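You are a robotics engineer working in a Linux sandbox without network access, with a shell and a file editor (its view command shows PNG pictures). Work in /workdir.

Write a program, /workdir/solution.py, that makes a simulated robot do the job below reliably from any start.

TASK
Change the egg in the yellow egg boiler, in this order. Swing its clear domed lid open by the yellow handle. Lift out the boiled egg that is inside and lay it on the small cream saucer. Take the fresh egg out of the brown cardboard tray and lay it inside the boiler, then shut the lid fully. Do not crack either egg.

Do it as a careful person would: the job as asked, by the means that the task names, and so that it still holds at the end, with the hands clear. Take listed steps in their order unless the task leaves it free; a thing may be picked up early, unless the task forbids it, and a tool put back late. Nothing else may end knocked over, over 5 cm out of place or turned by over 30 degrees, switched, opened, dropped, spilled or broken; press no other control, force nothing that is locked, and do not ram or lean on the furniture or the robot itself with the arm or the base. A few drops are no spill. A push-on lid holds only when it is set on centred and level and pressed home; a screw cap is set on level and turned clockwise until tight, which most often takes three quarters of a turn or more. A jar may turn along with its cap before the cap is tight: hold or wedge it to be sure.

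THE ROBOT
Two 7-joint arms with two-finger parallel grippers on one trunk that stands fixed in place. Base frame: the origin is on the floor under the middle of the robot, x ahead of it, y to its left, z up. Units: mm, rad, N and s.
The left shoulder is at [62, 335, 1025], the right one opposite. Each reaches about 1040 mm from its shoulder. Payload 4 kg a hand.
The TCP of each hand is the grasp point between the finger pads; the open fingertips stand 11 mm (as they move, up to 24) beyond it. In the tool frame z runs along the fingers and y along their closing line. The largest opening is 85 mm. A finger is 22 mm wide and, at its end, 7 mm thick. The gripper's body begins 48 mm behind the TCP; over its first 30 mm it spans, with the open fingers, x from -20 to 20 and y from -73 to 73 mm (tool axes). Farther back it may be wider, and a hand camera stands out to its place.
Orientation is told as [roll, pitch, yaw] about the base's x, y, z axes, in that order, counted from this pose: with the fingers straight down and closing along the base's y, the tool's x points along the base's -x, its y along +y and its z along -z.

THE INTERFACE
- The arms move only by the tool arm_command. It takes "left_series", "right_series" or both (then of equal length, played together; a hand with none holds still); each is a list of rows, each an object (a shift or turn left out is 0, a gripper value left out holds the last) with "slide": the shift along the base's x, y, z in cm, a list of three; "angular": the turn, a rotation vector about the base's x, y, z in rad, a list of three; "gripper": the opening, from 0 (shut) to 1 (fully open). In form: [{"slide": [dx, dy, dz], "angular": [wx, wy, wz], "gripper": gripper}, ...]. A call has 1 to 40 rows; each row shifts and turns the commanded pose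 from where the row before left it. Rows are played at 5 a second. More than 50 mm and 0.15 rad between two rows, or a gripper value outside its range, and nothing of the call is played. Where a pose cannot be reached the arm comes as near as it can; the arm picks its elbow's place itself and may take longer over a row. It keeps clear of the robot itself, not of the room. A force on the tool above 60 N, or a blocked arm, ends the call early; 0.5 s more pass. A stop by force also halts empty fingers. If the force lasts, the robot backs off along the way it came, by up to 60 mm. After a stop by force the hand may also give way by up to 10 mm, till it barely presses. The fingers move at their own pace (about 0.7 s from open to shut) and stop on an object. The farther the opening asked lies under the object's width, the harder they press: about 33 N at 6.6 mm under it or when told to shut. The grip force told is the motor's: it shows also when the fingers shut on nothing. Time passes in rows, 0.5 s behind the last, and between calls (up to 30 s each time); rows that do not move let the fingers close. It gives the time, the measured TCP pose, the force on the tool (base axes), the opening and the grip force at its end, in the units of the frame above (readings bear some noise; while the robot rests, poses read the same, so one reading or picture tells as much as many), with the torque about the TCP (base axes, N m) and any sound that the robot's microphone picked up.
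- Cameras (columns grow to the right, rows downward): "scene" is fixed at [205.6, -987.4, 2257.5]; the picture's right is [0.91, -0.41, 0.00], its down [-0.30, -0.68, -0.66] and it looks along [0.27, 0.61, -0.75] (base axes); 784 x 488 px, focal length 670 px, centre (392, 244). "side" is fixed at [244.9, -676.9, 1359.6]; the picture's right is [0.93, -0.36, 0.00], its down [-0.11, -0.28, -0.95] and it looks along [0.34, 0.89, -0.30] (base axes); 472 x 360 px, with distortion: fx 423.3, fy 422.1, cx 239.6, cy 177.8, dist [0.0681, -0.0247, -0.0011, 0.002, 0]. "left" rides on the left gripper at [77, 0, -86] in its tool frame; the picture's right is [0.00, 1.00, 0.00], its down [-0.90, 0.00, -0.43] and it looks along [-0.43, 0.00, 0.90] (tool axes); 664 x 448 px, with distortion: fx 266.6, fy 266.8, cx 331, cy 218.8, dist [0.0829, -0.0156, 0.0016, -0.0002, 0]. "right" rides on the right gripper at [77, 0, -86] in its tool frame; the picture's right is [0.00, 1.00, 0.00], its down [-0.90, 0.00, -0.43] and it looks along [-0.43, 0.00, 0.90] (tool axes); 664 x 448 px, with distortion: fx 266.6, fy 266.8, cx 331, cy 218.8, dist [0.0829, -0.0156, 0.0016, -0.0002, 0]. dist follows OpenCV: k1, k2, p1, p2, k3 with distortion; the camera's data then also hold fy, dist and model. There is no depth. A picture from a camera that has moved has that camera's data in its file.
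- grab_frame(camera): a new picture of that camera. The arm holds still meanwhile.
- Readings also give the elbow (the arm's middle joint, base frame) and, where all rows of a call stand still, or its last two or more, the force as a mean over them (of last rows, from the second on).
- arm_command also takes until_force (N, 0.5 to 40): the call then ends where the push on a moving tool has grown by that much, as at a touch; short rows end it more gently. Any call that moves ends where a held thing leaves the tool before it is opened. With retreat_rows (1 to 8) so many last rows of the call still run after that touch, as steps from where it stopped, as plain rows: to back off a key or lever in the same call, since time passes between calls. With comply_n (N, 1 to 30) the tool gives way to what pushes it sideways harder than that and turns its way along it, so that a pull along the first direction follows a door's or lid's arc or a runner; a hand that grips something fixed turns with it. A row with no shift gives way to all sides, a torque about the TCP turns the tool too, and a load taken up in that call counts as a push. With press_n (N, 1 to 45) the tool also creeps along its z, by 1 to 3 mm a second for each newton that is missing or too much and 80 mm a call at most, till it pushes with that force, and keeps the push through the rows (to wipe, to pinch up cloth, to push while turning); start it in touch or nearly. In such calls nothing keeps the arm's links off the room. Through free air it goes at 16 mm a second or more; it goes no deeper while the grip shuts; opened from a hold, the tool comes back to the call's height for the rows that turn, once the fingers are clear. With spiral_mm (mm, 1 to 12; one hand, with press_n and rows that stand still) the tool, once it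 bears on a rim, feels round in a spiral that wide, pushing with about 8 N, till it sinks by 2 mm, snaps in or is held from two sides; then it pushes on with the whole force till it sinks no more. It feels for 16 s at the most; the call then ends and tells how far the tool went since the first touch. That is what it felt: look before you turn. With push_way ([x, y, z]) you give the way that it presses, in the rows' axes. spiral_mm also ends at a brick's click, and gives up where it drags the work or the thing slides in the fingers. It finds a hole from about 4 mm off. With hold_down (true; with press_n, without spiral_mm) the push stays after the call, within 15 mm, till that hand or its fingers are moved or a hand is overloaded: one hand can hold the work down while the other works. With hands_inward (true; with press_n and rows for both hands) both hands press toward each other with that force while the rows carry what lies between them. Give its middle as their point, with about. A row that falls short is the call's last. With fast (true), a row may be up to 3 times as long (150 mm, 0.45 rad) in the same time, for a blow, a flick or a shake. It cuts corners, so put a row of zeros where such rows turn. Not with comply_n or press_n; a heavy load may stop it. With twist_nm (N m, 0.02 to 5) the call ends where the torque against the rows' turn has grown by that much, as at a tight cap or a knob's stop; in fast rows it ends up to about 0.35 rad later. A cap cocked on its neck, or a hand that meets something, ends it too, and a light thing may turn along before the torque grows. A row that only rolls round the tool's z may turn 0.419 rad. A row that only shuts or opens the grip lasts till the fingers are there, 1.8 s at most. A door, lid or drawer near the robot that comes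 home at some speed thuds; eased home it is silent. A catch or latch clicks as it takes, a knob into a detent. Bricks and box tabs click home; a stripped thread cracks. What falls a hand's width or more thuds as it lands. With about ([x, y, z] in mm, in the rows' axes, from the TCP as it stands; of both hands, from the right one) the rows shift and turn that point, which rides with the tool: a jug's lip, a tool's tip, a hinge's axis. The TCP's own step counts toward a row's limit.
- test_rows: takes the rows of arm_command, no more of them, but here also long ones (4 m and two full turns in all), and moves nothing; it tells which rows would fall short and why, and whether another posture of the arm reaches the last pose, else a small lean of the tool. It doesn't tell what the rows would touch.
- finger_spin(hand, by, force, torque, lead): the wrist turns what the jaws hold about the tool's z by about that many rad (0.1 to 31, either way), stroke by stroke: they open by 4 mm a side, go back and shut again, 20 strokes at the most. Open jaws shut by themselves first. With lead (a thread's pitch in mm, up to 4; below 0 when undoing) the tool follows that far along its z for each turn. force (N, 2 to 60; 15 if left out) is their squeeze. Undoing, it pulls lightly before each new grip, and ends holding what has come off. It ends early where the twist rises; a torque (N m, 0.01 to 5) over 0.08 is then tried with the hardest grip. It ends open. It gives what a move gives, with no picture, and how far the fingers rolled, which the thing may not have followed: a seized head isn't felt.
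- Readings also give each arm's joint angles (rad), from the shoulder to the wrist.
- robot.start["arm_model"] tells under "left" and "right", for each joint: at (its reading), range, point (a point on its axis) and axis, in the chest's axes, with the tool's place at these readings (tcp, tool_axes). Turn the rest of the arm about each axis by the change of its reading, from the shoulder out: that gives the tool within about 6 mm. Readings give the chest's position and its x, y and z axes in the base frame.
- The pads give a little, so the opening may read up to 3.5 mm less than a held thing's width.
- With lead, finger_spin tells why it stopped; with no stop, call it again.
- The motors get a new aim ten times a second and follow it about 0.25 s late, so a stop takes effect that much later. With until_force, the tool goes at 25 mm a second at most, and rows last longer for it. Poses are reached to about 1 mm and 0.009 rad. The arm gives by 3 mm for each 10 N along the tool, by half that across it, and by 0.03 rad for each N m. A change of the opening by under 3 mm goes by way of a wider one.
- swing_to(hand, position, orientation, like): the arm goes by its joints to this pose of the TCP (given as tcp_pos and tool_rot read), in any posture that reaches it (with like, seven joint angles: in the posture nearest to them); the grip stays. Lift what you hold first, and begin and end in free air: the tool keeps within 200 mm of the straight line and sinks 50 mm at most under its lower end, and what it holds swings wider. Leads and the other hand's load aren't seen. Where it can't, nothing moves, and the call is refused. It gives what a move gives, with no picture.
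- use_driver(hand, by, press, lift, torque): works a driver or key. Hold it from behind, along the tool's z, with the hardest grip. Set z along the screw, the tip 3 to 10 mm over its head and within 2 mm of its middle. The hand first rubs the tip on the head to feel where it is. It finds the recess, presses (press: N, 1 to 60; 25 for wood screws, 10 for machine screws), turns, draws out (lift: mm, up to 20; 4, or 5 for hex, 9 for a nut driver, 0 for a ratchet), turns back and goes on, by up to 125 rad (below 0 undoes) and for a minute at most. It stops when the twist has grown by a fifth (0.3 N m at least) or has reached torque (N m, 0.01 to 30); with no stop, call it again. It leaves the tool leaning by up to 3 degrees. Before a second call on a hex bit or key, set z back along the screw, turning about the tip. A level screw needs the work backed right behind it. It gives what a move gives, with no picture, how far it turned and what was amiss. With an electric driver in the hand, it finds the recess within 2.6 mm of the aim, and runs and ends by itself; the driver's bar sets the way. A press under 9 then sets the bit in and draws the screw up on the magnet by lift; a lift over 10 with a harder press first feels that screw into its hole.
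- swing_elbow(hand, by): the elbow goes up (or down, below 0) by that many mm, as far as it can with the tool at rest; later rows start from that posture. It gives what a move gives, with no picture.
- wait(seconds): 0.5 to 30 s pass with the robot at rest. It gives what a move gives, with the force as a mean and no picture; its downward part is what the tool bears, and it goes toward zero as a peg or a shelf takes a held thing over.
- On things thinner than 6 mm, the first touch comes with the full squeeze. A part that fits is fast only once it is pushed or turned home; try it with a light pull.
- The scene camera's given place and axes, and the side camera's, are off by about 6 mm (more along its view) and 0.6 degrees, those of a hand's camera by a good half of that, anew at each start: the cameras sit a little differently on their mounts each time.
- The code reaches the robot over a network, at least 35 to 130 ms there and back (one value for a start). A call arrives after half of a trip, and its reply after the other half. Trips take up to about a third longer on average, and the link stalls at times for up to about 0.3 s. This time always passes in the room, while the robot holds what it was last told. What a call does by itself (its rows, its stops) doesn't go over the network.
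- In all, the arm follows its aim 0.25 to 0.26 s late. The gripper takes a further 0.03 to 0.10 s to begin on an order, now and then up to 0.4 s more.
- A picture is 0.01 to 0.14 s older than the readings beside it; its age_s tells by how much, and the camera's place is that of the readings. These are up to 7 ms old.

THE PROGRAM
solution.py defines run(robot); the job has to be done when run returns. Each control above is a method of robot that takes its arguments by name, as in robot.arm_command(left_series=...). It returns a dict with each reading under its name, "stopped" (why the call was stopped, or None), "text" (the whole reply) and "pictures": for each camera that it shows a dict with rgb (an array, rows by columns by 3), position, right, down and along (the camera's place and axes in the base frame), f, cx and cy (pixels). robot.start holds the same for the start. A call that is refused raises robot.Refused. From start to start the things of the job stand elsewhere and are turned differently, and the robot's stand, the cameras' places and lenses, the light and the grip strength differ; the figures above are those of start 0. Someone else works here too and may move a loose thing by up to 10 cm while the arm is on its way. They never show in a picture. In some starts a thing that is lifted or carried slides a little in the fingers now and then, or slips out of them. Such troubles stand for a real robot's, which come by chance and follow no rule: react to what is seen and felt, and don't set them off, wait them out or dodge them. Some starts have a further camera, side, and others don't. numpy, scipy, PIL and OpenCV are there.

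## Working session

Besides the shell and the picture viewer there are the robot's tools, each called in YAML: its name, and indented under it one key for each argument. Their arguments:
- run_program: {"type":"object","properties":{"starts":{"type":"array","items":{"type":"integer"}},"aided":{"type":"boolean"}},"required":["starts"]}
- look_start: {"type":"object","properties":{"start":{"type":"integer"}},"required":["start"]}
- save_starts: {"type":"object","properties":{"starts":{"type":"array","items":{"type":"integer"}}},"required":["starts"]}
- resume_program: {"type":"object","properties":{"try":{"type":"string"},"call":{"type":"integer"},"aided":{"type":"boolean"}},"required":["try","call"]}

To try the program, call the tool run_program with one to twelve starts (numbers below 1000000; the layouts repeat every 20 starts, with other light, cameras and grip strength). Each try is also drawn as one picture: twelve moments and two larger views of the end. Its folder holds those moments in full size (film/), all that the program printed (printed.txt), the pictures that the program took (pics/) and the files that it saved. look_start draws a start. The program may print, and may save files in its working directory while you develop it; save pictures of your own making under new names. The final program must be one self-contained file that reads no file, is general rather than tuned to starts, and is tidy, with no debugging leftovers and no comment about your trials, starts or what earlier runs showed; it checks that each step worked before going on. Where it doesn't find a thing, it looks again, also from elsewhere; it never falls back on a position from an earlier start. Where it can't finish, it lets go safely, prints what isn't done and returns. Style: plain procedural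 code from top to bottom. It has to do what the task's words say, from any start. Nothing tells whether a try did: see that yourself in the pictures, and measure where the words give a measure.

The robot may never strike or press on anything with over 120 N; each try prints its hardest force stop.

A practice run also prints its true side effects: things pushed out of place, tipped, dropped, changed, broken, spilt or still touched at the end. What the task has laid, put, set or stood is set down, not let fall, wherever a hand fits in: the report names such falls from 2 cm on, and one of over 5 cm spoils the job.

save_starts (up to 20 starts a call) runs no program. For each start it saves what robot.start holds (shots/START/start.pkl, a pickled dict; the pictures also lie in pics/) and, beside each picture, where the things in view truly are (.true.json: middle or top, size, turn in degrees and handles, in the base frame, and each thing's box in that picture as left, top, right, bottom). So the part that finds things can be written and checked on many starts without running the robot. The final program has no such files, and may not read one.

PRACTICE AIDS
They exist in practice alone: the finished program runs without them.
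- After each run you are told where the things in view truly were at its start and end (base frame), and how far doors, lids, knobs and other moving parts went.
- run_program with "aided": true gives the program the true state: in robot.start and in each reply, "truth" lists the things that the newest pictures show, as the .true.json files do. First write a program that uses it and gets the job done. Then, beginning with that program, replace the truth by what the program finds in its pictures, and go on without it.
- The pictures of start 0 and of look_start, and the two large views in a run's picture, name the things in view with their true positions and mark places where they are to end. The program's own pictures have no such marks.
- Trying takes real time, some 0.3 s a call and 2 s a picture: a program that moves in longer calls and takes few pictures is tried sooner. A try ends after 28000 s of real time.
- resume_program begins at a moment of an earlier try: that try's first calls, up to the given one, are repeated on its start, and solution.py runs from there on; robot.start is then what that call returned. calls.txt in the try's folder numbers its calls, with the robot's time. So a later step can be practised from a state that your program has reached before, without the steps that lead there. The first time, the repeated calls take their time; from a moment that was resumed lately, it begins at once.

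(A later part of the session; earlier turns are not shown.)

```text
truly, at the end (base frame, mm): egg boiler lid middle [710.0, -9.0, 1025.0], turned to -0.0 degrees (shut 0.0, open 100.0); egg middle [456.0, 128.0, 924.0], turned -100.0 degrees; saucer top [461.0, 124.0, 905.0], turned -30.0 degrees; egg middle [711.0, -10.0, 982.0], turned -9.0 degrees; egg boiler top [711.0, -9.0, 945.0], turned -90.0 degrees; milk jug middle [479.0, -380.0, 968.0], turned -180.0 degrees; rice cup middle [470.0, 510.0, 948.0], turned 90.0 degrees; pressure cooker switch middle [563.0, 310.0, 935.0], turned to -0.0 degrees (shut 0.0, open 40.0); pressure cooker lid middle [709.0, 310.0, 1105.0], turned to -0.0 degrees (shut 0.0, open 98.0); saucer middle [461.0, 124.0, 911.0], turned -30.0 degrees; egg tray middle [471.0, -130.0, 915.0], turned 90.0 degrees; pressure cooker lock middle [740.0, 310.0, 1136.0], turned to 0.0 degrees (shut 0.0, open 90.0); milk frother switch middle [619.0, -272.0, 915.0], turned to -0.0 degrees (shut 0.0, open 40.0)
truly, parts that move: egg boiler lid turns from 0 (shut) to 100 (open) degrees: 22.7 at the start, -0 to 89.1 on the way, -0 at the end; pressure cooker switch turns from 0 (shut) to 40 (open) degrees: -0 at the start, -0 to -0 on the way, -0 at the end; pressure cooker lid turns from 0 (shut) to 98 (open) degrees: -0 at the start, -0 to -0 on the way, -0 at the end; egg boiler switch turns from 0 (shut) to 40 (open) degrees: -0 at the start, -0 to -0 on the way, -0 at the end; pressure cooker lock turns from 0 (shut) to 90 (open) degrees: 0 at the start, 0 to 0 on the way, 0 at the end; milk frother switch turns from 0 (shut) to 40 (open) degrees: -0 at the start, -0 to -0 on the way, -0 at the end; egg boiler socket switch turns from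 0 (shut) to 40 (open) degrees: 40 at the start, 40 to 40 on the way, 40 at the end; milk frother socket switch turns from 0 (shut) to 40 (open) degrees: 40 at the start, 40 to 40 on the way, 40 at the end
The egg is changed and the lid is shut.

start 25606: the program ran to its end; ended at 217 s after 110 calls; force stops 0; side effects: none; picture: runs/031_start25606/film.png
truly, at the start (base frame, mm): egg boiler lid middle [683.0, -10.0, 1058.0], turned to 22.7 degrees (shut 0.0, open 100.0); egg middle [715.0, -8.0, 984.0], turned 85.0 degrees; saucer top [437.0, 173.0, 905.0], turned 1.0 degrees; egg middle [389.0, -92.0, 924.0], turned -20.0 degrees; egg boiler top [660.0, -10.0, 945.0], turned -90.0 degrees; egg tray middle [420.0, -130.0, 915.0], turned 90.0 degrees; saucer middle [437.0, 173.0, 911.0], turned 1.0 degrees; pressure cooker lid middle [659.0, 310.0, 1105.0], turned to -0.0 degrees (shut 0.0, open 98.0); pressure cooker switch middle [513.0, 310.0, 935.0], turned to -0.0 degrees (shut 0.0, open 40.0); egg boiler switch middle [549.0, -10.0, 915.0], turned to -0.0 degrees (shut 0.0, open 40.0); milk jug middle [429.0, -380.0, 968.0], turned -180.0 degrees; pressure cooker lock middle [690.0, 310.0, 1136.0], turned to 0.0 degrees (shut 0.0, open 90.0); frother jug middle [650.0, -268.0, 1000.0], turned -120.0 degrees; milk frother switch middle [569.0, -272.0, 915.0], turned to -0.0 degrees (shut 0.0, open 40.0); egg boiler middle [659.0, -10.0, 938.0], turned -90.0 degrees; pressure cooker middle [659.0, 310.0, 995.0], turned -90.0 degrees
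truly, at the end (base frame, mm): egg boiler lid middle [661.0, -9.0, 1025.0], turned to -0.0 degrees (shut 0.0, open 100.0); egg middle [434.0, 172.0, 925.0], turned -64.0 degrees; saucer top [437.0, 173.0, 905.0], turned 1.0 degrees; egg middle [661.0, -7.0, 982.0], turned -3.0 degrees; egg boiler top [662.0, -9.0, 945.0], turned -90.0 degrees; milk jug middle [429.0, -380.0, 968.0], turned -180.0 degrees; rice cup middle [420.0, 510.0, 948.0], turned 90.0 degrees; pressure cooker switch middle [513.0, 310.0, 935.0], turned to -0.0 degrees (shut 0.0, open 40.0); pressure cooker lid middle [659.0, 310.0, 1105.0], turned to -0.0 degrees (shut 0.0, open 98.0); saucer middle [437.0, 173.0, 911.0], turned 1.0 degrees; pressure cooker lock middle [690.0, 310.0, 1136.0], turned to 0.0 degrees (shut 0.0, open 90.0); egg tray middle [420.0, -130.0, 915.0], turned 90.0 degrees; milk frother switch middle [569.0, -272.0, 915.0], turned to -0.0 degrees (shut 0.0, open 40.0); frother jug middle [650.0, -268.0, 1000.0], turned -120.0 degrees; pressure cooker middle [659.0, 310.0, 995.0], turned -90.0 degrees
truly, parts that move: egg boiler lid turns from 0 (shut) to 100 (open) degrees: 22.7 at the start, -0 to 89.7 on the way, -0 at the end; pressure cooker lid turns from 0 (shut) to 98 (open) degrees: -0 at the start, -0 to -0 on the way, -0 at the end; pressure cooker switch turns from 0 (shut) to 40 (open) degrees: -0 at the start, -0 to -0 on the way, -0 at the end; egg boiler switch turns from 0 (shut) to 40 (open) degrees: -0 at the start, -0 to -0 on the way, -0 at the end; pressure cooker lock turns from 0 (shut) to 90 (open) degrees: 0 at the start, 0 to 0 on the way, 0 at the end; milk frother switch turns from 0 (shut) to 40 (open) degrees: -0 at the start, -0 to -0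 on the way, -0 at the end; egg boiler socket switch turns from 0 (shut) to 40 (open) degrees: 40 at the start, 40 to 40 on the way, 40 at the end; milk frother socket switch turns from 0 (shut) to 40 (open) degrees: 40 at the start, 40 to 40 on the way, 40 at the end
The egg is changed and the lid is shut.

start 27007: the program ran to its end; ended at 225 s after 111 calls; force stops 0; side effects: none; picture: runs/031_start27007/film.png
truly, at the start (base frame, mm): egg boiler lid middle [683.0, 40.0, 1058.0], turned to 22.7 degrees (shut 0.0, open 100.0); egg middle [715.0, 41.0, 984.0], turned 85.0 degrees; saucer top [431.0, 108.0, 905.0], turned -167.0 degrees; egg middle [389.0, -43.0, 924.0], turned -20.0 degrees; egg boiler top [660.0, 40.0, 945.0], turned -90.0 degrees; egg tray middle [420.0, -80.0, 915.0], turned 90.0 degrees; milk jug middle [429.0, -330.0, 968.0], turned -180.0 degrees; saucer middle [431.0, 108.0, 911.0], turned -167.0 degrees; pressure cooker switch middle [513.0, 360.0, 935.0], turned to -0.0 degrees (shut 0.0, open 40.0); frother jug middle [650.0, -218.0, 1000.0], turned -120.0 degrees; milk frother switch middle [569.0, -222.0, 915.0], turned to -0.0 degrees (shut 0.0, open 40.0); pressure cooker lid middle [659.0, 360.0, 1105.0], turned to -0.0 degrees (shut 0.0, open 98.0); egg boiler switch middle [549.0, 40.0, 915.0], turned to -0.0 degrees (shut 0.0, open 40.0); pressure cooker lock middle [690.0, 360.0, 1136.0], turned to 0.0 degrees (shut 0.0, open 90.0); milk frother middle [651.0, -200.0, 924.0], turned -90.0 degrees
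truly, at the end (base frame, mm): egg boiler lid middle [661.0, 40.0, 1025.0], turned to -0.0 degrees (shut 0.0, open 100.0); egg middle [431.0, 115.0, 924.0], turned -99.0 degrees; saucer top [431.0, 108.0, 905.0], turned -167.0 degrees; egg middle [662.0, 40.0, 982.0], turned -4.0 degrees; egg boiler top [662.0, 41.0, 945.0], turned -88.0 degrees; milk jug middle [429.0, -330.0, 968.0], turned -180.0 degrees; pressure cooker switch middle [513.0, 360.0, 935.0], turned to -0.0 degrees (shut 0.0, open 40.0); pressure cooker lid middle [659.0, 360.0, 1105.0], turned to -0.0 degrees (shut 0.0, open 98.0); rice cup middle [420.0, 560.0, 948.0], turned 90.0 degrees; pressure cooker lock middle [690.0, 360.0, 1136.0], turned to 0.0 degrees (shut 0.0, open 90.0); coffee grinder switch middle [639.0, -506.0, 1045.0], turned to -0.0 degrees (shut 0.0, open 40.0); saucer middle [431.0, 108.0, 911.0], turned -167.0 degrees; milk frother switch middle [569.0, -222.0, 915.0], turned to -0.0 degrees (shut 0.0, open 40.0); pressure cooker middle [659.0, 360.0, 995.0], turned -90.0 degrees; egg tray middle [420.0, -80.0, 915.0], turned 90.0 degrees; frother jug middle [650.0, -218.0, 1000.0], turned -120.0 degrees
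truly, parts that move: egg boiler lid turns from 0 (shut) to 100 (open) degrees: 22.7 at the start, -0 to 88.6 on the way, -0 at the end; pressure cooker switch turns from 0 (shut) to 40 (open) degrees: -0 at the start, -0 to -0 on the way, -0 at the end; milk frother switch turns from 0 (shut) to 40 (open) degrees: -0 at the start, -0 to -0 on the way, -0 at the end; pressure cooker lid turns from 0 (shut) to 98 (open) degrees: -0 at the start, -0 to -0 on the way, -0 at the end; egg boiler switch turns from 0 (shut) to 40 (open) degrees: -0 at the start, -0 to -0 on the way, -0 at the end; pressure cooker lock turns from 0 (shut) to 90 (open) degrees: 0 at the start, 0 to 0 on the way, 0 at the end; egg boiler socket switch turns from 0 (shut) to 40 (open) degrees: 40 at the start, 40 to 40 on the way, 40 at the end; milk frother socket switch turns from 0 (shut) to 40 (open) degrees: 40 at the start, 40 to 40 on the way, 40 at the end
The egg is changed and the lid is shut.

start 28408: the program ran to its end; ended at 226 s after 110 calls; force stops 0; side effects: none; picture: runs/031_start28408/film.png
truly, at the start (base frame, mm): egg boiler lid middle [733.0, -10.0, 1058.0], turned to 22.7 degrees (shut 0.0, open 100.0); egg middle [765.0, -9.0, 984.0], turned 85.0 degrees; saucer top [494.0, 67.0, 905.0], turned -157.0 degrees; egg middle [439.0, -93.0, 924.0], turned -20.0 degrees; egg boiler top [710.0, -10.0, 945.0], turned -90.0 degrees; egg tray middle [470.0, -130.0, 915.0], turned 90.0 degrees; saucer middle [494.0, 67.0, 911.0], turned -157.0 degrees; milk jug middle [479.0, -380.0, 968.0], turned -180.0 degrees; pressure cooker switch middle [563.0, 310.0, 935.0], turned to -0.0 degrees (shut 0.0, open 40.0); egg boiler switch middle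 [599.0, -10.0, 915.0], turned to -0.0 degrees (shut 0.0, open 40.0); pressure cooker lid middle [709.0, 310.0, 1105.0], turned to -0.0 degrees (shut 0.0, open 98.0); milk frother switch middle [619.0, -272.0, 915.0], turned to -0.0 degrees (shut 0.0, open 40.0); pressure cooker lock middle [740.0, 310.0, 1136.0], turned to 0.0 degrees (shut 0.0, open 90.0); frother jug middle [700.0, -268.0, 1000.0], turned -120.0 degrees
truly, at the end (base frame, mm): egg boiler lid middle [710.0, -10.0, 1025.0], turned to -0.0 degrees (shut 0.0, open 100.0); egg middle [487.0, 72.0, 924.0], turned -99.0 degrees; saucer top [494.0, 67.0, 905.0], turned -157.0 degrees; egg middle [711.0, -10.0, 982.0], turned -8.0 degrees; egg boiler top [711.0, -10.0, 945.0], turned -90.0 degrees; milk jug middle [479.0, -380.0, 968.0], turned -180.0 degrees; rice cup middle [470.0, 510.0, 948.0], turned 90.0 degrees; pressure cooker switch middle [563.0, 310.0, 935.0], turned to -0.0 degrees (shut 0.0, open 40.0); pressure cooker lid middle [709.0, 310.0, 1105.0], turned to -0.0 degrees (shut 0.0, open 98.0); egg tray middle [470.0, -130.0, 915.0], turned 90.0 degrees; pressure cooker lock middle [740.0, 310.0, 1136.0], turned to 0.0 degrees (shut 0.0, open 90.0); milk frother switch middle [619.0, -272.0, 915.0], turned to -0.0 degrees (shut 0.0, open 40.0)
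truly, parts that move: egg boiler lid turns from 0 (shut) to 100 (open) degrees: 22.7 at the start, -0 to 89 on the way, -0 at the end; pressure cooker switch turns from 0 (shut) to 40 (open) degrees: -0 at the start, -0 to -0 on the way, -0 at the end; egg boiler switch turns from 0 (shut) to 40 (open) degrees: -0 at the start, -0 to -0 on the way, -0 at the end; pressure cooker lid turns from 0 (shut) to 98 (open) degrees: -0 at the start, -0 to -0 on the way, -0 at the end; milk frother switch turns from 0 (shut) to 40 (open) degrees: -0 at the start, -0 to -0 on the way, -0 at the end; pressure cooker lock turns from 0 (shut) to 90 (open) degrees: 0 at the start, 0 to 0 on the way, 0 at the end; egg boiler socket switch turns from 0 (shut) to 40 (open) degrees: 40 at the start, 40 to 40 on the way, 40 at the end; milk frother socket switch turns from 0 (shut) to 40 (open) degrees: 40 at the start, 40 to 40 on the way, 40 at the end
The egg is changed and the lid is shut.

start 29809: the program ran to its end; ended at 223 s after 110 calls; force stops 0; side effects: none; picture: runs/031_start29809/film.png
truly, at the start (base frame, mm): egg boiler lid middle [683.0, -10.0, 1058.0], turned to 22.7 degrees (shut 0.0, open 100.0); egg middle [715.0, -9.0, 984.0], turned 85.0 degrees; saucer top [398.0, 256.0, 905.0], turned 6.0 degrees; egg middle [389.0, -93.0, 924.0], turned -20.0 degrees; egg boiler top [660.0, -10.0, 945.0], turned -90.0 degrees; egg tray middle [420.0, -130.0, 915.0], turned 90.0 degrees; saucer middle [398.0, 256.0, 911.0], turned 6.0 degrees; pressure cooker lid middle [659.0, 310.0, 1105.0], turned to -0.0 degrees (shut 0.0, open 98.0); pressure cooker switch middle [513.0, 310.0, 935.0], turned to -0.0 degrees (shut 0.0, open 40.0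); egg boiler switch middle [549.0, -10.0, 915.0], turned to -0.0 degrees (shut 0.0, open 40.0); milk jug middle [429.0, -380.0, 968.0], turned -180.0 degrees; pressure cooker lock middle [690.0, 310.0, 1136.0], turned to 0.0 degrees (shut 0.0, open 90.0); frother jug middle [650.0, -268.0, 1000.0], turned -120.0 degrees; milk frother switch middle [569.0, -272.0, 915.0], turned to -0.0 degrees (shut 0.0, open 40.0); egg boiler middle [659.0, -10.0, 938.0], turned -90.0 degrees; pressure cooker middle [659.0, 310.0, 995.0], turned -90.0 degrees
truly, at the end (base frame, mm): egg boiler lid middle [661.0, -9.0, 1025.0], turned to -0.0 degrees (shut 0.0, open 100.0); egg middle [388.0, 253.0, 924.0], turned -60.0 degrees; saucer top [398.0, 256.0, 905.0], turned 6.0 degrees; egg middle [661.0, -7.0, 982.0], turned -5.0 degrees; egg boiler top [662.0, -9.0, 945.0], turned -90.0 degrees; milk jug middle [429.0, -380.0, 968.0], turned -180.0 degrees; saucer middle [398.0, 256.0, 911.0], turned 6.0 degrees; rice cup middle [420.0, 510.0, 948.0], turned 90.0 degrees; pressure cooker switch middle [513.0, 310.0, 935.0], turned to -0.0 degrees (shut 0.0, open 40.0); pressure cooker lid middle [659.0, 310.0, 1105.0], turned to -0.0 degrees (shut 0.0, open 98.0); pressure cooker lock middle [690.0, 310.0, 1136.0], turned to 0.0 degrees (shut 0.0, open 90.0); egg tray middle [420.0, -130.0, 915.0], turned 90.0 degrees; milk frother switch middle [569.0, -272.0, 915.0], turned to -0.0 degrees (shut 0.0, open 40.0); frother jug middle [650.0, -268.0, 1000.0], turned -120.0 degrees; pressure cooker middle [659.0, 310.0, 995.0], turned -90.0 degrees; coffee grinder switch middle [639.0, -556.0, 1045.0], turned to -0.0 degrees (shut 0.0, open 40.0)
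truly, parts that move: egg boiler lid turns from 0 (shut) to 100 (open) degrees: 22.7 at the start, -0 to 89.1 on the way, -0 at the end; pressure cooker lid turns from 0 (shut) to 98 (open) degrees: -0 at the start, -0 to -0 on the way, -0 at the end; pressure cooker switch turns from 0 (shut) to 40 (open) degrees: -0 at the start, -0 to -0 on the way, -0 at the end; egg boiler switch turns from 0 (shut) to 40 (open) degrees: -0 at the start, -0 to -0 on the way, -0 at the end; pressure cooker lock turns from 0 (shut) to 90 (open) degrees: 0 at the start, 0 to 0 on the way, 0 at the end; milk frother switch turns from 0 (shut) to 40 (open) degrees: -0 at the start, -0 to -0 on the way, -0 at the end; egg boiler socket switch turns from 0 (shut) to 40 (open) degrees: 40 at the start, 40 to 40 on the way, 40 at the end; milk frother socket switch turns from 0 (shut) to 40 (open) degrees: 40 at the start, 40 to 40 on the way, 40 at the end
The egg is changed and the lid is shut.

start 31210: the program ran to its end; ended at 222 s after 113 calls; force stops 0; side effects: none; picture: runs/031_start31210/film.png
truly, at the start (base frame, mm): egg boiler lid middle [683.0, -10.0, 1058.0], turned to 22.7 degrees (shut 0.0, open 100.0); egg middle [715.0, -8.0, 984.0], turned 85.0 degrees; saucer top [403.0, 233.0, 905.0], turned -46.0 degrees; egg middle [389.0, -92.0, 924.0], turned -20.0 degrees; egg boiler top [660.0, -10.0, 945.0], turned -90.0 degrees; egg tray middle [420.0, -130.0, 915.0], turned 90.0 degrees; saucer middle [403.0, 233.0, 911.0], turned -46.0 degrees; milk jug middle [429.0, -380.0, 968.0], turned -180.0 degrees; pressure cooker lid middle [659.0, 310.0, 1105.0], turned to -0.0 degrees (shut 0.0, open 98.0); pressure cooker switch middle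 [513.0, 310.0, 935.0], turned to -0.0 degrees (shut 0.0, open 40.0); pressure cooker lock middle [690.0, 310.0, 1136.0], turned to 0.0 degrees (shut 0.0, open 90.0); egg boiler switch middle [549.0, -10.0, 915.0], turned to -0.0 degrees (shut 0.0, open 40.0); milk frother switch middle [569.0, -272.0, 915.0], turned to -0.0 degrees (shut 0.0, open 40.0); frother jug middle [650.0, -268.0, 1000.0], turned -120.0 degrees; pressure cooker middle [659.0, 310.0, 995.0], turned -90.0 degrees
truly, at the end (base frame, mm): egg boiler lid middle [660.0, -11.0, 1025.0], turned to -0.0 degrees (shut 0.0, open 100.0); egg middle [398.0, 239.0, 924.0], turned -87.0 degrees; saucer top [403.0, 233.0, 905.0], turned -46.0 degrees; egg middle [660.0, -11.0, 982.0], turned -6.0 degrees; egg boiler top [661.0, -11.0, 945.0], turned -91.0 degrees; milk jug middle [429.0, -380.0, 968.0], turned -180.0 degrees; saucer middle [403.0, 233.0, 911.0], turned -46.0 degrees; rice cup middle [420.0, 510.0, 948.0], turned 90.0 degrees; pressure cooker switch middle [513.0, 310.0, 935.0], turned to -0.0 degrees (shut 0.0, open 40.0); pressure cooker lid middle [659.0, 310.0, 1105.0], turned to -0.0 degrees (shut 0.0, open 98.0); pressure cooker lock middle [690.0, 310.0, 1136.0], turned to 0.0 degrees (shut 0.0, open 90.0); egg tray middle [420.0, -130.0, 915.0], turned 90.0 degrees; milk frother switch middle [569.0, -272.0, 915.0], turned to -0.0 degrees (shut 0.0, open 40.0); frother jug middle [650.0, -268.0, 1000.0], turned -120.0 degrees; pressure cooker middle [659.0, 310.0, 995.0], turned -90.0 degrees
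truly, parts that move: egg boiler lid turns from 0 (shut) to 100 (open) degrees: 22.7 at the start, -0 to 89.2 on the way, -0 at the end; pressure cooker lid turns from 0 (shut) to 98 (open) degrees: -0 at the start, -0 to -0 on the way, -0 at the end; pressure cooker switch turns from 0 (shut) to 40 (open) degrees: -0 at the start, -0 to -0 on the way, -0 at the end; pressure cooker lock turns from 0 (shut) to 90 (open) degrees: 0 at the start, 0 to 0 on the way, 0 at the end; egg boiler switch turns from 0 (shut) to 40 (open) degrees: -0 at the start, -0 to -0 on the way, -0 at the end; milk frother switch turns from 0 (shut) to 40 (open) degrees: -0 at the start, -0 to -0 on the way, -0 at the end; egg boiler socket switch turns from 0 (shut) to 40 (open) degrees: 40 at the start, 40 to 40 on the way, 40 at the end; milk frother socket switch turns from 0 (shut) to 40 (open) degrees: 40 at the start, 40 to 40 on the way, 40 at the end
The egg is changed and the lid is shut.

start 32611: the program ran to its end; ended at 231 s after 111 calls; force stops 0; side effects: none; picture: runs/031_start32611/film.png
truly, at the start (base frame, mm): egg boiler lid middle [633.0, -10.0, 1058.0], turned to 22.7 degrees (shut 0.0, open 100.0); egg middle [665.0, -8.0, 984.0], turned 85.0 degrees; saucer top [356.0, 132.0, 905.0], turned 121.0 degrees; egg middle [339.0, -92.0, 924.0], turned -20.0 degrees; egg boiler top [610.0, -10.0, 945.0], turned -90.0 degrees; saucer middle [356.0, 132.0, 911.0], turned 121.0 degrees; egg tray middle [370.0, -130.0, 915.0], turned 90.0 degrees; pressure cooker lid middle [609.0, 310.0, 1105.0], turned to -0.0 degrees (shut 0.0, open 98.0); pressure cooker lock middle [640.0, 310.0, 1136.0], turned to 0.0 degrees (shut 0.0, open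 90.0); egg boiler switch middle [499.0, -10.0, 915.0], turned to -0.0 degrees (shut 0.0, open 40.0); pressure cooker switch middle [463.0, 310.0, 935.0], turned to -0.0 degrees (shut 0.0, open 40.0); frother jug middle [600.0, -268.0, 1000.0], turned -120.0 degrees; milk jug middle [379.0, -380.0, 968.0], turned -180.0 degrees; milk frother switch middle [519.0, -272.0, 915.0], turned to -0.0 degrees (shut 0.0, open 40.0); egg boiler middle [609.0, -10.0, 938.0], turned -90.0 degrees; pressure cooker middle [609.0, 310.0, 995.0], turned -90.0 degrees
truly, at the end (base frame, mm): egg boiler lid middle [611.0, -9.0, 1025.0], turned to -0.0 degrees (shut 0.0, open 100.0); egg middle [349.0, 134.0, 924.0], turned -105.0 degrees; saucer top [356.0, 132.0, 905.0], turned 121.0 degrees; egg middle [612.0, -8.0, 981.0], turned -13.0 degrees; egg boiler top [611.0, -9.0, 945.0], turned -91.0 degrees; milk jug middle [379.0, -380.0, 968.0], turned -180.0 degrees; pressure cooker lid middle [609.0, 310.0, 1105.0], turned to -0.0 degrees (shut 0.0, open 98.0); pressure cooker switch middle [463.0, 310.0, 935.0], turned to -0.0 degrees (shut 0.0, open 40.0); rice cup middle [370.0, 510.0, 948.0], turned 90.0 degrees; pressure cooker lock middle [640.0, 310.0, 1136.0], turned to 0.0 degrees (shut 0.0, open 90.0); saucer middle [356.0, 132.0, 911.0], turned 121.0 degrees; milk frother switch middle [519.0, -272.0, 915.0], turned to -0.0 degrees (shut 0.0, open 40.0); frother jug middle [600.0, -268.0, 1000.0], turned -120.0 degrees; pressure cooker middle [609.0, 310.0, 995.0], turned -90.0 degrees; egg tray middle [370.0, -130.0, 915.0], turned 90.0 degrees; milk frother middle [601.0, -250.0, 924.0], turned -90.0 degrees
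truly, parts that move: egg boiler lid turns from 0 (shut) to 100 (open) degrees: 22.7 at the start, -0 to 88.9 on the way, -0 at the end; pressure cooker lid turns from 0 (shut) to 98 (open) degrees: -0 at the start, -0 to -0 on the way, -0 at the end; pressure cooker lock turns from 0 (shut) to 90 (open) degrees: 0 at the start, 0 to 0 on the way, 0 at the end; egg boiler switch turns from 0 (shut) to 40 (open) degrees: -0 at the start, -0 to -0 on the way, -0 at the end; pressure cooker switch turns from 0 (shut) to 40 (open) degrees: -0 at the start, -0 to -0 on the way, -0 at the end; milk frother switch turns from 0 (shut) to 40 (open) degrees: -0 at the start, -0 to -0 on the way, -0 at the end; egg boiler socket switch turns from 0 (shut) to 40 (open) degrees: 40 at the start, 40 to 40 on the way, 40 at the end; milk frother socket switch turns from 0 (shut) to 40 (open) degrees: 40 at the start, 40 to 40 on the way, 40 at the end
The egg is changed and the lid is shut.

start 34013: the program ran to its end; ended at 217 s after 109 calls; force stops 0; side effects: none; picture: runs/031_start34013/film.png
truly, at the start (base frame, mm): egg boiler lid middle [683.0, -60.0, 1058.0], turned to 22.7 degrees (shut 0.0, open 100.0); egg middle [715.0, -59.0, 984.0], turned 85.0 degrees; saucer top [425.0, 212.0, 905.0], turned 81.0 degrees; egg middle [389.0, -143.0, 924.0], turned -20.0 degrees; egg boiler top [660.0, -60.0, 945.0], turned -90.0 degrees; egg tray middle [420.0, -180.0, 915.0], turned 90.0 degrees; saucer middle [425.0, 212.0, 911.0], turned 81.0 degrees; pressure cooker lid middle [659.0, 260.0, 1105.0], turned to -0.0 degrees (shut 0.0, open 98.0); pressure cooker switch middle [513.0, 260.0, 935.0], turned to -0.0 degrees (shut 0.0,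 open 40.0); pressure cooker lock middle [690.0, 260.0, 1136.0], turned to 0.0 degrees (shut 0.0, open 90.0); milk jug middle [429.0, -430.0, 968.0], turned -180.0 degrees; egg boiler switch middle [549.0, -60.0, 915.0], turned to -0.0 degrees (shut 0.0, open 40.0); milk frother switch middle [569.0, -322.0, 915.0], turned to -0.0 degrees (shut 0.0, open 40.0); frother jug middle [650.0, -318.0, 1000.0], turned -120.0 degrees; pressure cooker middle [659.0, 260.0, 995.0], turned -90.0 degrees
truly, at the end (base frame, mm): egg boiler lid middle [662.0, -61.0, 1025.0], turned to -0.0 degrees (shut 0.0, open 100.0); egg middle [416.0, 215.0, 924.0], turned -88.0 degrees; saucer top [425.0, 212.0, 905.0], turned 81.0 degrees; egg middle [663.0, -60.0, 982.0], turned -9.0 degrees; egg boiler top [662.0, -61.0, 945.0], turned -89.0 degrees; milk jug middle [429.0, -430.0, 968.0], turned -180.0 degrees; rice cup middle [420.0, 460.0, 948.0], turned 90.0 degrees; saucer middle [425.0, 212.0, 911.0], turned 81.0 degrees; pressure cooker switch middle [513.0, 260.0, 935.0], turned to -0.0 degrees (shut 0.0, open 40.0); pressure cooker lid middle [659.0, 260.0, 1105.0], turned to -0.0 degrees (shut 0.0, open 98.0); egg tray middle [421.0, -180.0, 915.0], turned 90.0 degrees; pressure cooker lock middle [690.0, 260.0, 1136.0], turned to 0.0 degrees (shut 0.0, open 90.0); milk frother switch middle [569.0, -322.0, 915.0], turned to -0.0 degrees (shut 0.0, open 40.0); frother jug middle [650.0, -318.0, 1000.0], turned -120.0 degrees; pressure cooker middle [659.0, 260.0, 995.0], turned -90.0 degrees
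truly, parts that move: egg boiler lid turns from 0 (shut) to 100 (open) degrees: 22.7 at the start, -0 to 90.4 on the way, -0 at the end; pressure cooker lid turns from 0 (shut) to 98 (open) degrees: -0 at the start, -0 to -0 on the way, -0 at the end; pressure cooker switch turns from 0 (shut) to 40 (open) degrees: -0 at the start, -0 to -0 on the way, -0 at the end; pressure cooker lock turns from 0 (shut) to 90 (open) degrees: 0 at the start, 0 to 0 on the way, 0 at the end; egg boiler switch turns from 0 (shut) to 40 (open) degrees: -0 at the start, -0 to -0 on the way, -0 at the end; milk frother switch turns from 0 (shut) to 40 (open) degrees: -0 at the start, -0 to -0 on the way, -0 at the end; egg boiler socket switch turns from 0 (shut) to 40 (open) degrees: 40 at the start, 40 to 40 on the way, 40 at the end; milk frother socket switch turns from 0 (shut) to 40 (open) degrees: 40 at the start, 40 to 40 on the way, 40 at the end
The egg is changed and the lid is shut.

start 35414: the program ran to its end; ended at 228 s after 113 calls; force stops 0; side effects: none; picture: runs/031_start35414/film.png
truly, at the start (base frame, mm): egg boiler lid middle [733.0, -10.0, 1058.0], turned to 22.7 degrees (shut 0.0, open 100.0); egg middle [765.0, -8.0, 984.0], turned 85.0 degrees; saucer top [434.0, 193.0, 905.0], turned 6.0 degrees; egg middle [439.0, -92.0, 924.0], turned -20.0 degrees; egg boiler top [710.0, -10.0, 945.0], turned -90.0 degrees; saucer middle [434.0, 193.0, 911.0], turned 6.0 degrees; egg tray middle [470.0, -130.0, 915.0], turned 90.0 degrees; milk jug middle [479.0, -380.0, 968.0], turned -180.0 degrees; pressure cooker switch middle [563.0, 310.0, 935.0], turned to -0.0 degrees (shut 0.0, open 40.0); pressure cooker lid middle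 [709.0, 310.0, 1105.0], turned to -0.0 degrees (shut 0.0, open 98.0); egg boiler switch middle [599.0, -10.0, 915.0], turned to -0.0 degrees (shut 0.0, open 40.0); pressure cooker lock middle [740.0, 310.0, 1136.0], turned to 0.0 degrees (shut 0.0, open 90.0); milk frother switch middle [619.0, -272.0, 915.0], turned to -0.0 degrees (shut 0.0, open 40.0)
truly, at the end (base frame, mm): egg boiler lid middle [711.0, -8.0, 1025.0], turned to -0.0 degrees (shut 0.0, open 100.0); egg middle [428.0, 197.0, 924.0], turned -93.0 degrees; saucer top [434.0, 193.0, 905.0], turned 6.0 degrees; egg middle [712.0, -7.0, 981.0], turned -9.0 degrees; egg boiler top [712.0, -8.0, 945.0], turned -88.0 degrees; milk jug middle [479.0, -380.0, 968.0], turned -180.0 degrees; rice cup middle [470.0, 510.0, 948.0], turned 90.0 degrees; saucer middle [434.0, 193.0, 911.0], turned 6.0 degrees; pressure cooker switch middle [563.0, 310.0, 935.0], turned to -0.0 degrees (shut 0.0, open 40.0); pressure cooker lid middle [709.0, 310.0, 1105.0], turned to -0.0 degrees (shut 0.0, open 98.0); egg tray middle [470.0, -130.0, 915.0], turned 90.0 degrees; pressure cooker lock middle [740.0, 310.0, 1136.0], turned to 0.0 degrees (shut 0.0, open 90.0)
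truly, parts that move: egg boiler lid turns from 0 (shut) to 100 (open) degrees: 22.7 at the start, -0 to 88.2 on the way, -0 at the end; pressure cooker switch turns from 0 (shut) to 40 (open) degrees: -0 at the start, -0 to -0 on the way, -0 at the end; pressure cooker lid turns from 0 (shut) to 98 (open) degrees: -0 at the start, -0 to -0 on the way, -0 at the end; egg boiler switch turns from 0 (shut) to 40 (open) degrees: -0 at the start, -0 to -0 on the way, -0 at the end; pressure cooker lock turns from 0 (shut) to 90 (open) degrees: 0 at the start, 0 to 0 on the way, 0 at the end; milk frother switch turns from 0 (shut) to 40 (open) degrees: -0 at the start, -0 to -0 on the way, -0 at the end; egg boiler socket switch turns from 0 (shut) to 40 (open) degrees: 40 at the start, 40 to 40 on the way, 40 at the end; milk frother socket switch turns from 0 (shut) to 40 (open) degrees: 40 at the start, 40 to 40 on the way, 40 at the end
The egg is changed and the lid is shut.
```

```bash
cd /workdir && cmp solution.py final_v2.py && cmp solution.py runs/031_start34013/solution.py && echo same && python - <<'E'
import glob
from PIL import Image, ImageDraw
ds=sorted(glob.glob('runs/031_*'))
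im=Image.new('RGB',(4*480,3*300))
for i,d in enumerate(ds):
    f=sorted(glob.glob(d+'/film/*.png'))[-1]
    t=Image.open(f).convert('RGB').resize((480,300),Image.LANCZOS); ImageDraw.Draw(t).text((4,4),d[9:],fill=(255,0,0))
    im.paste(t,(i%4*480,i//4*300))
im.save('tmp/ends031.png')
E
```

```text
same
```

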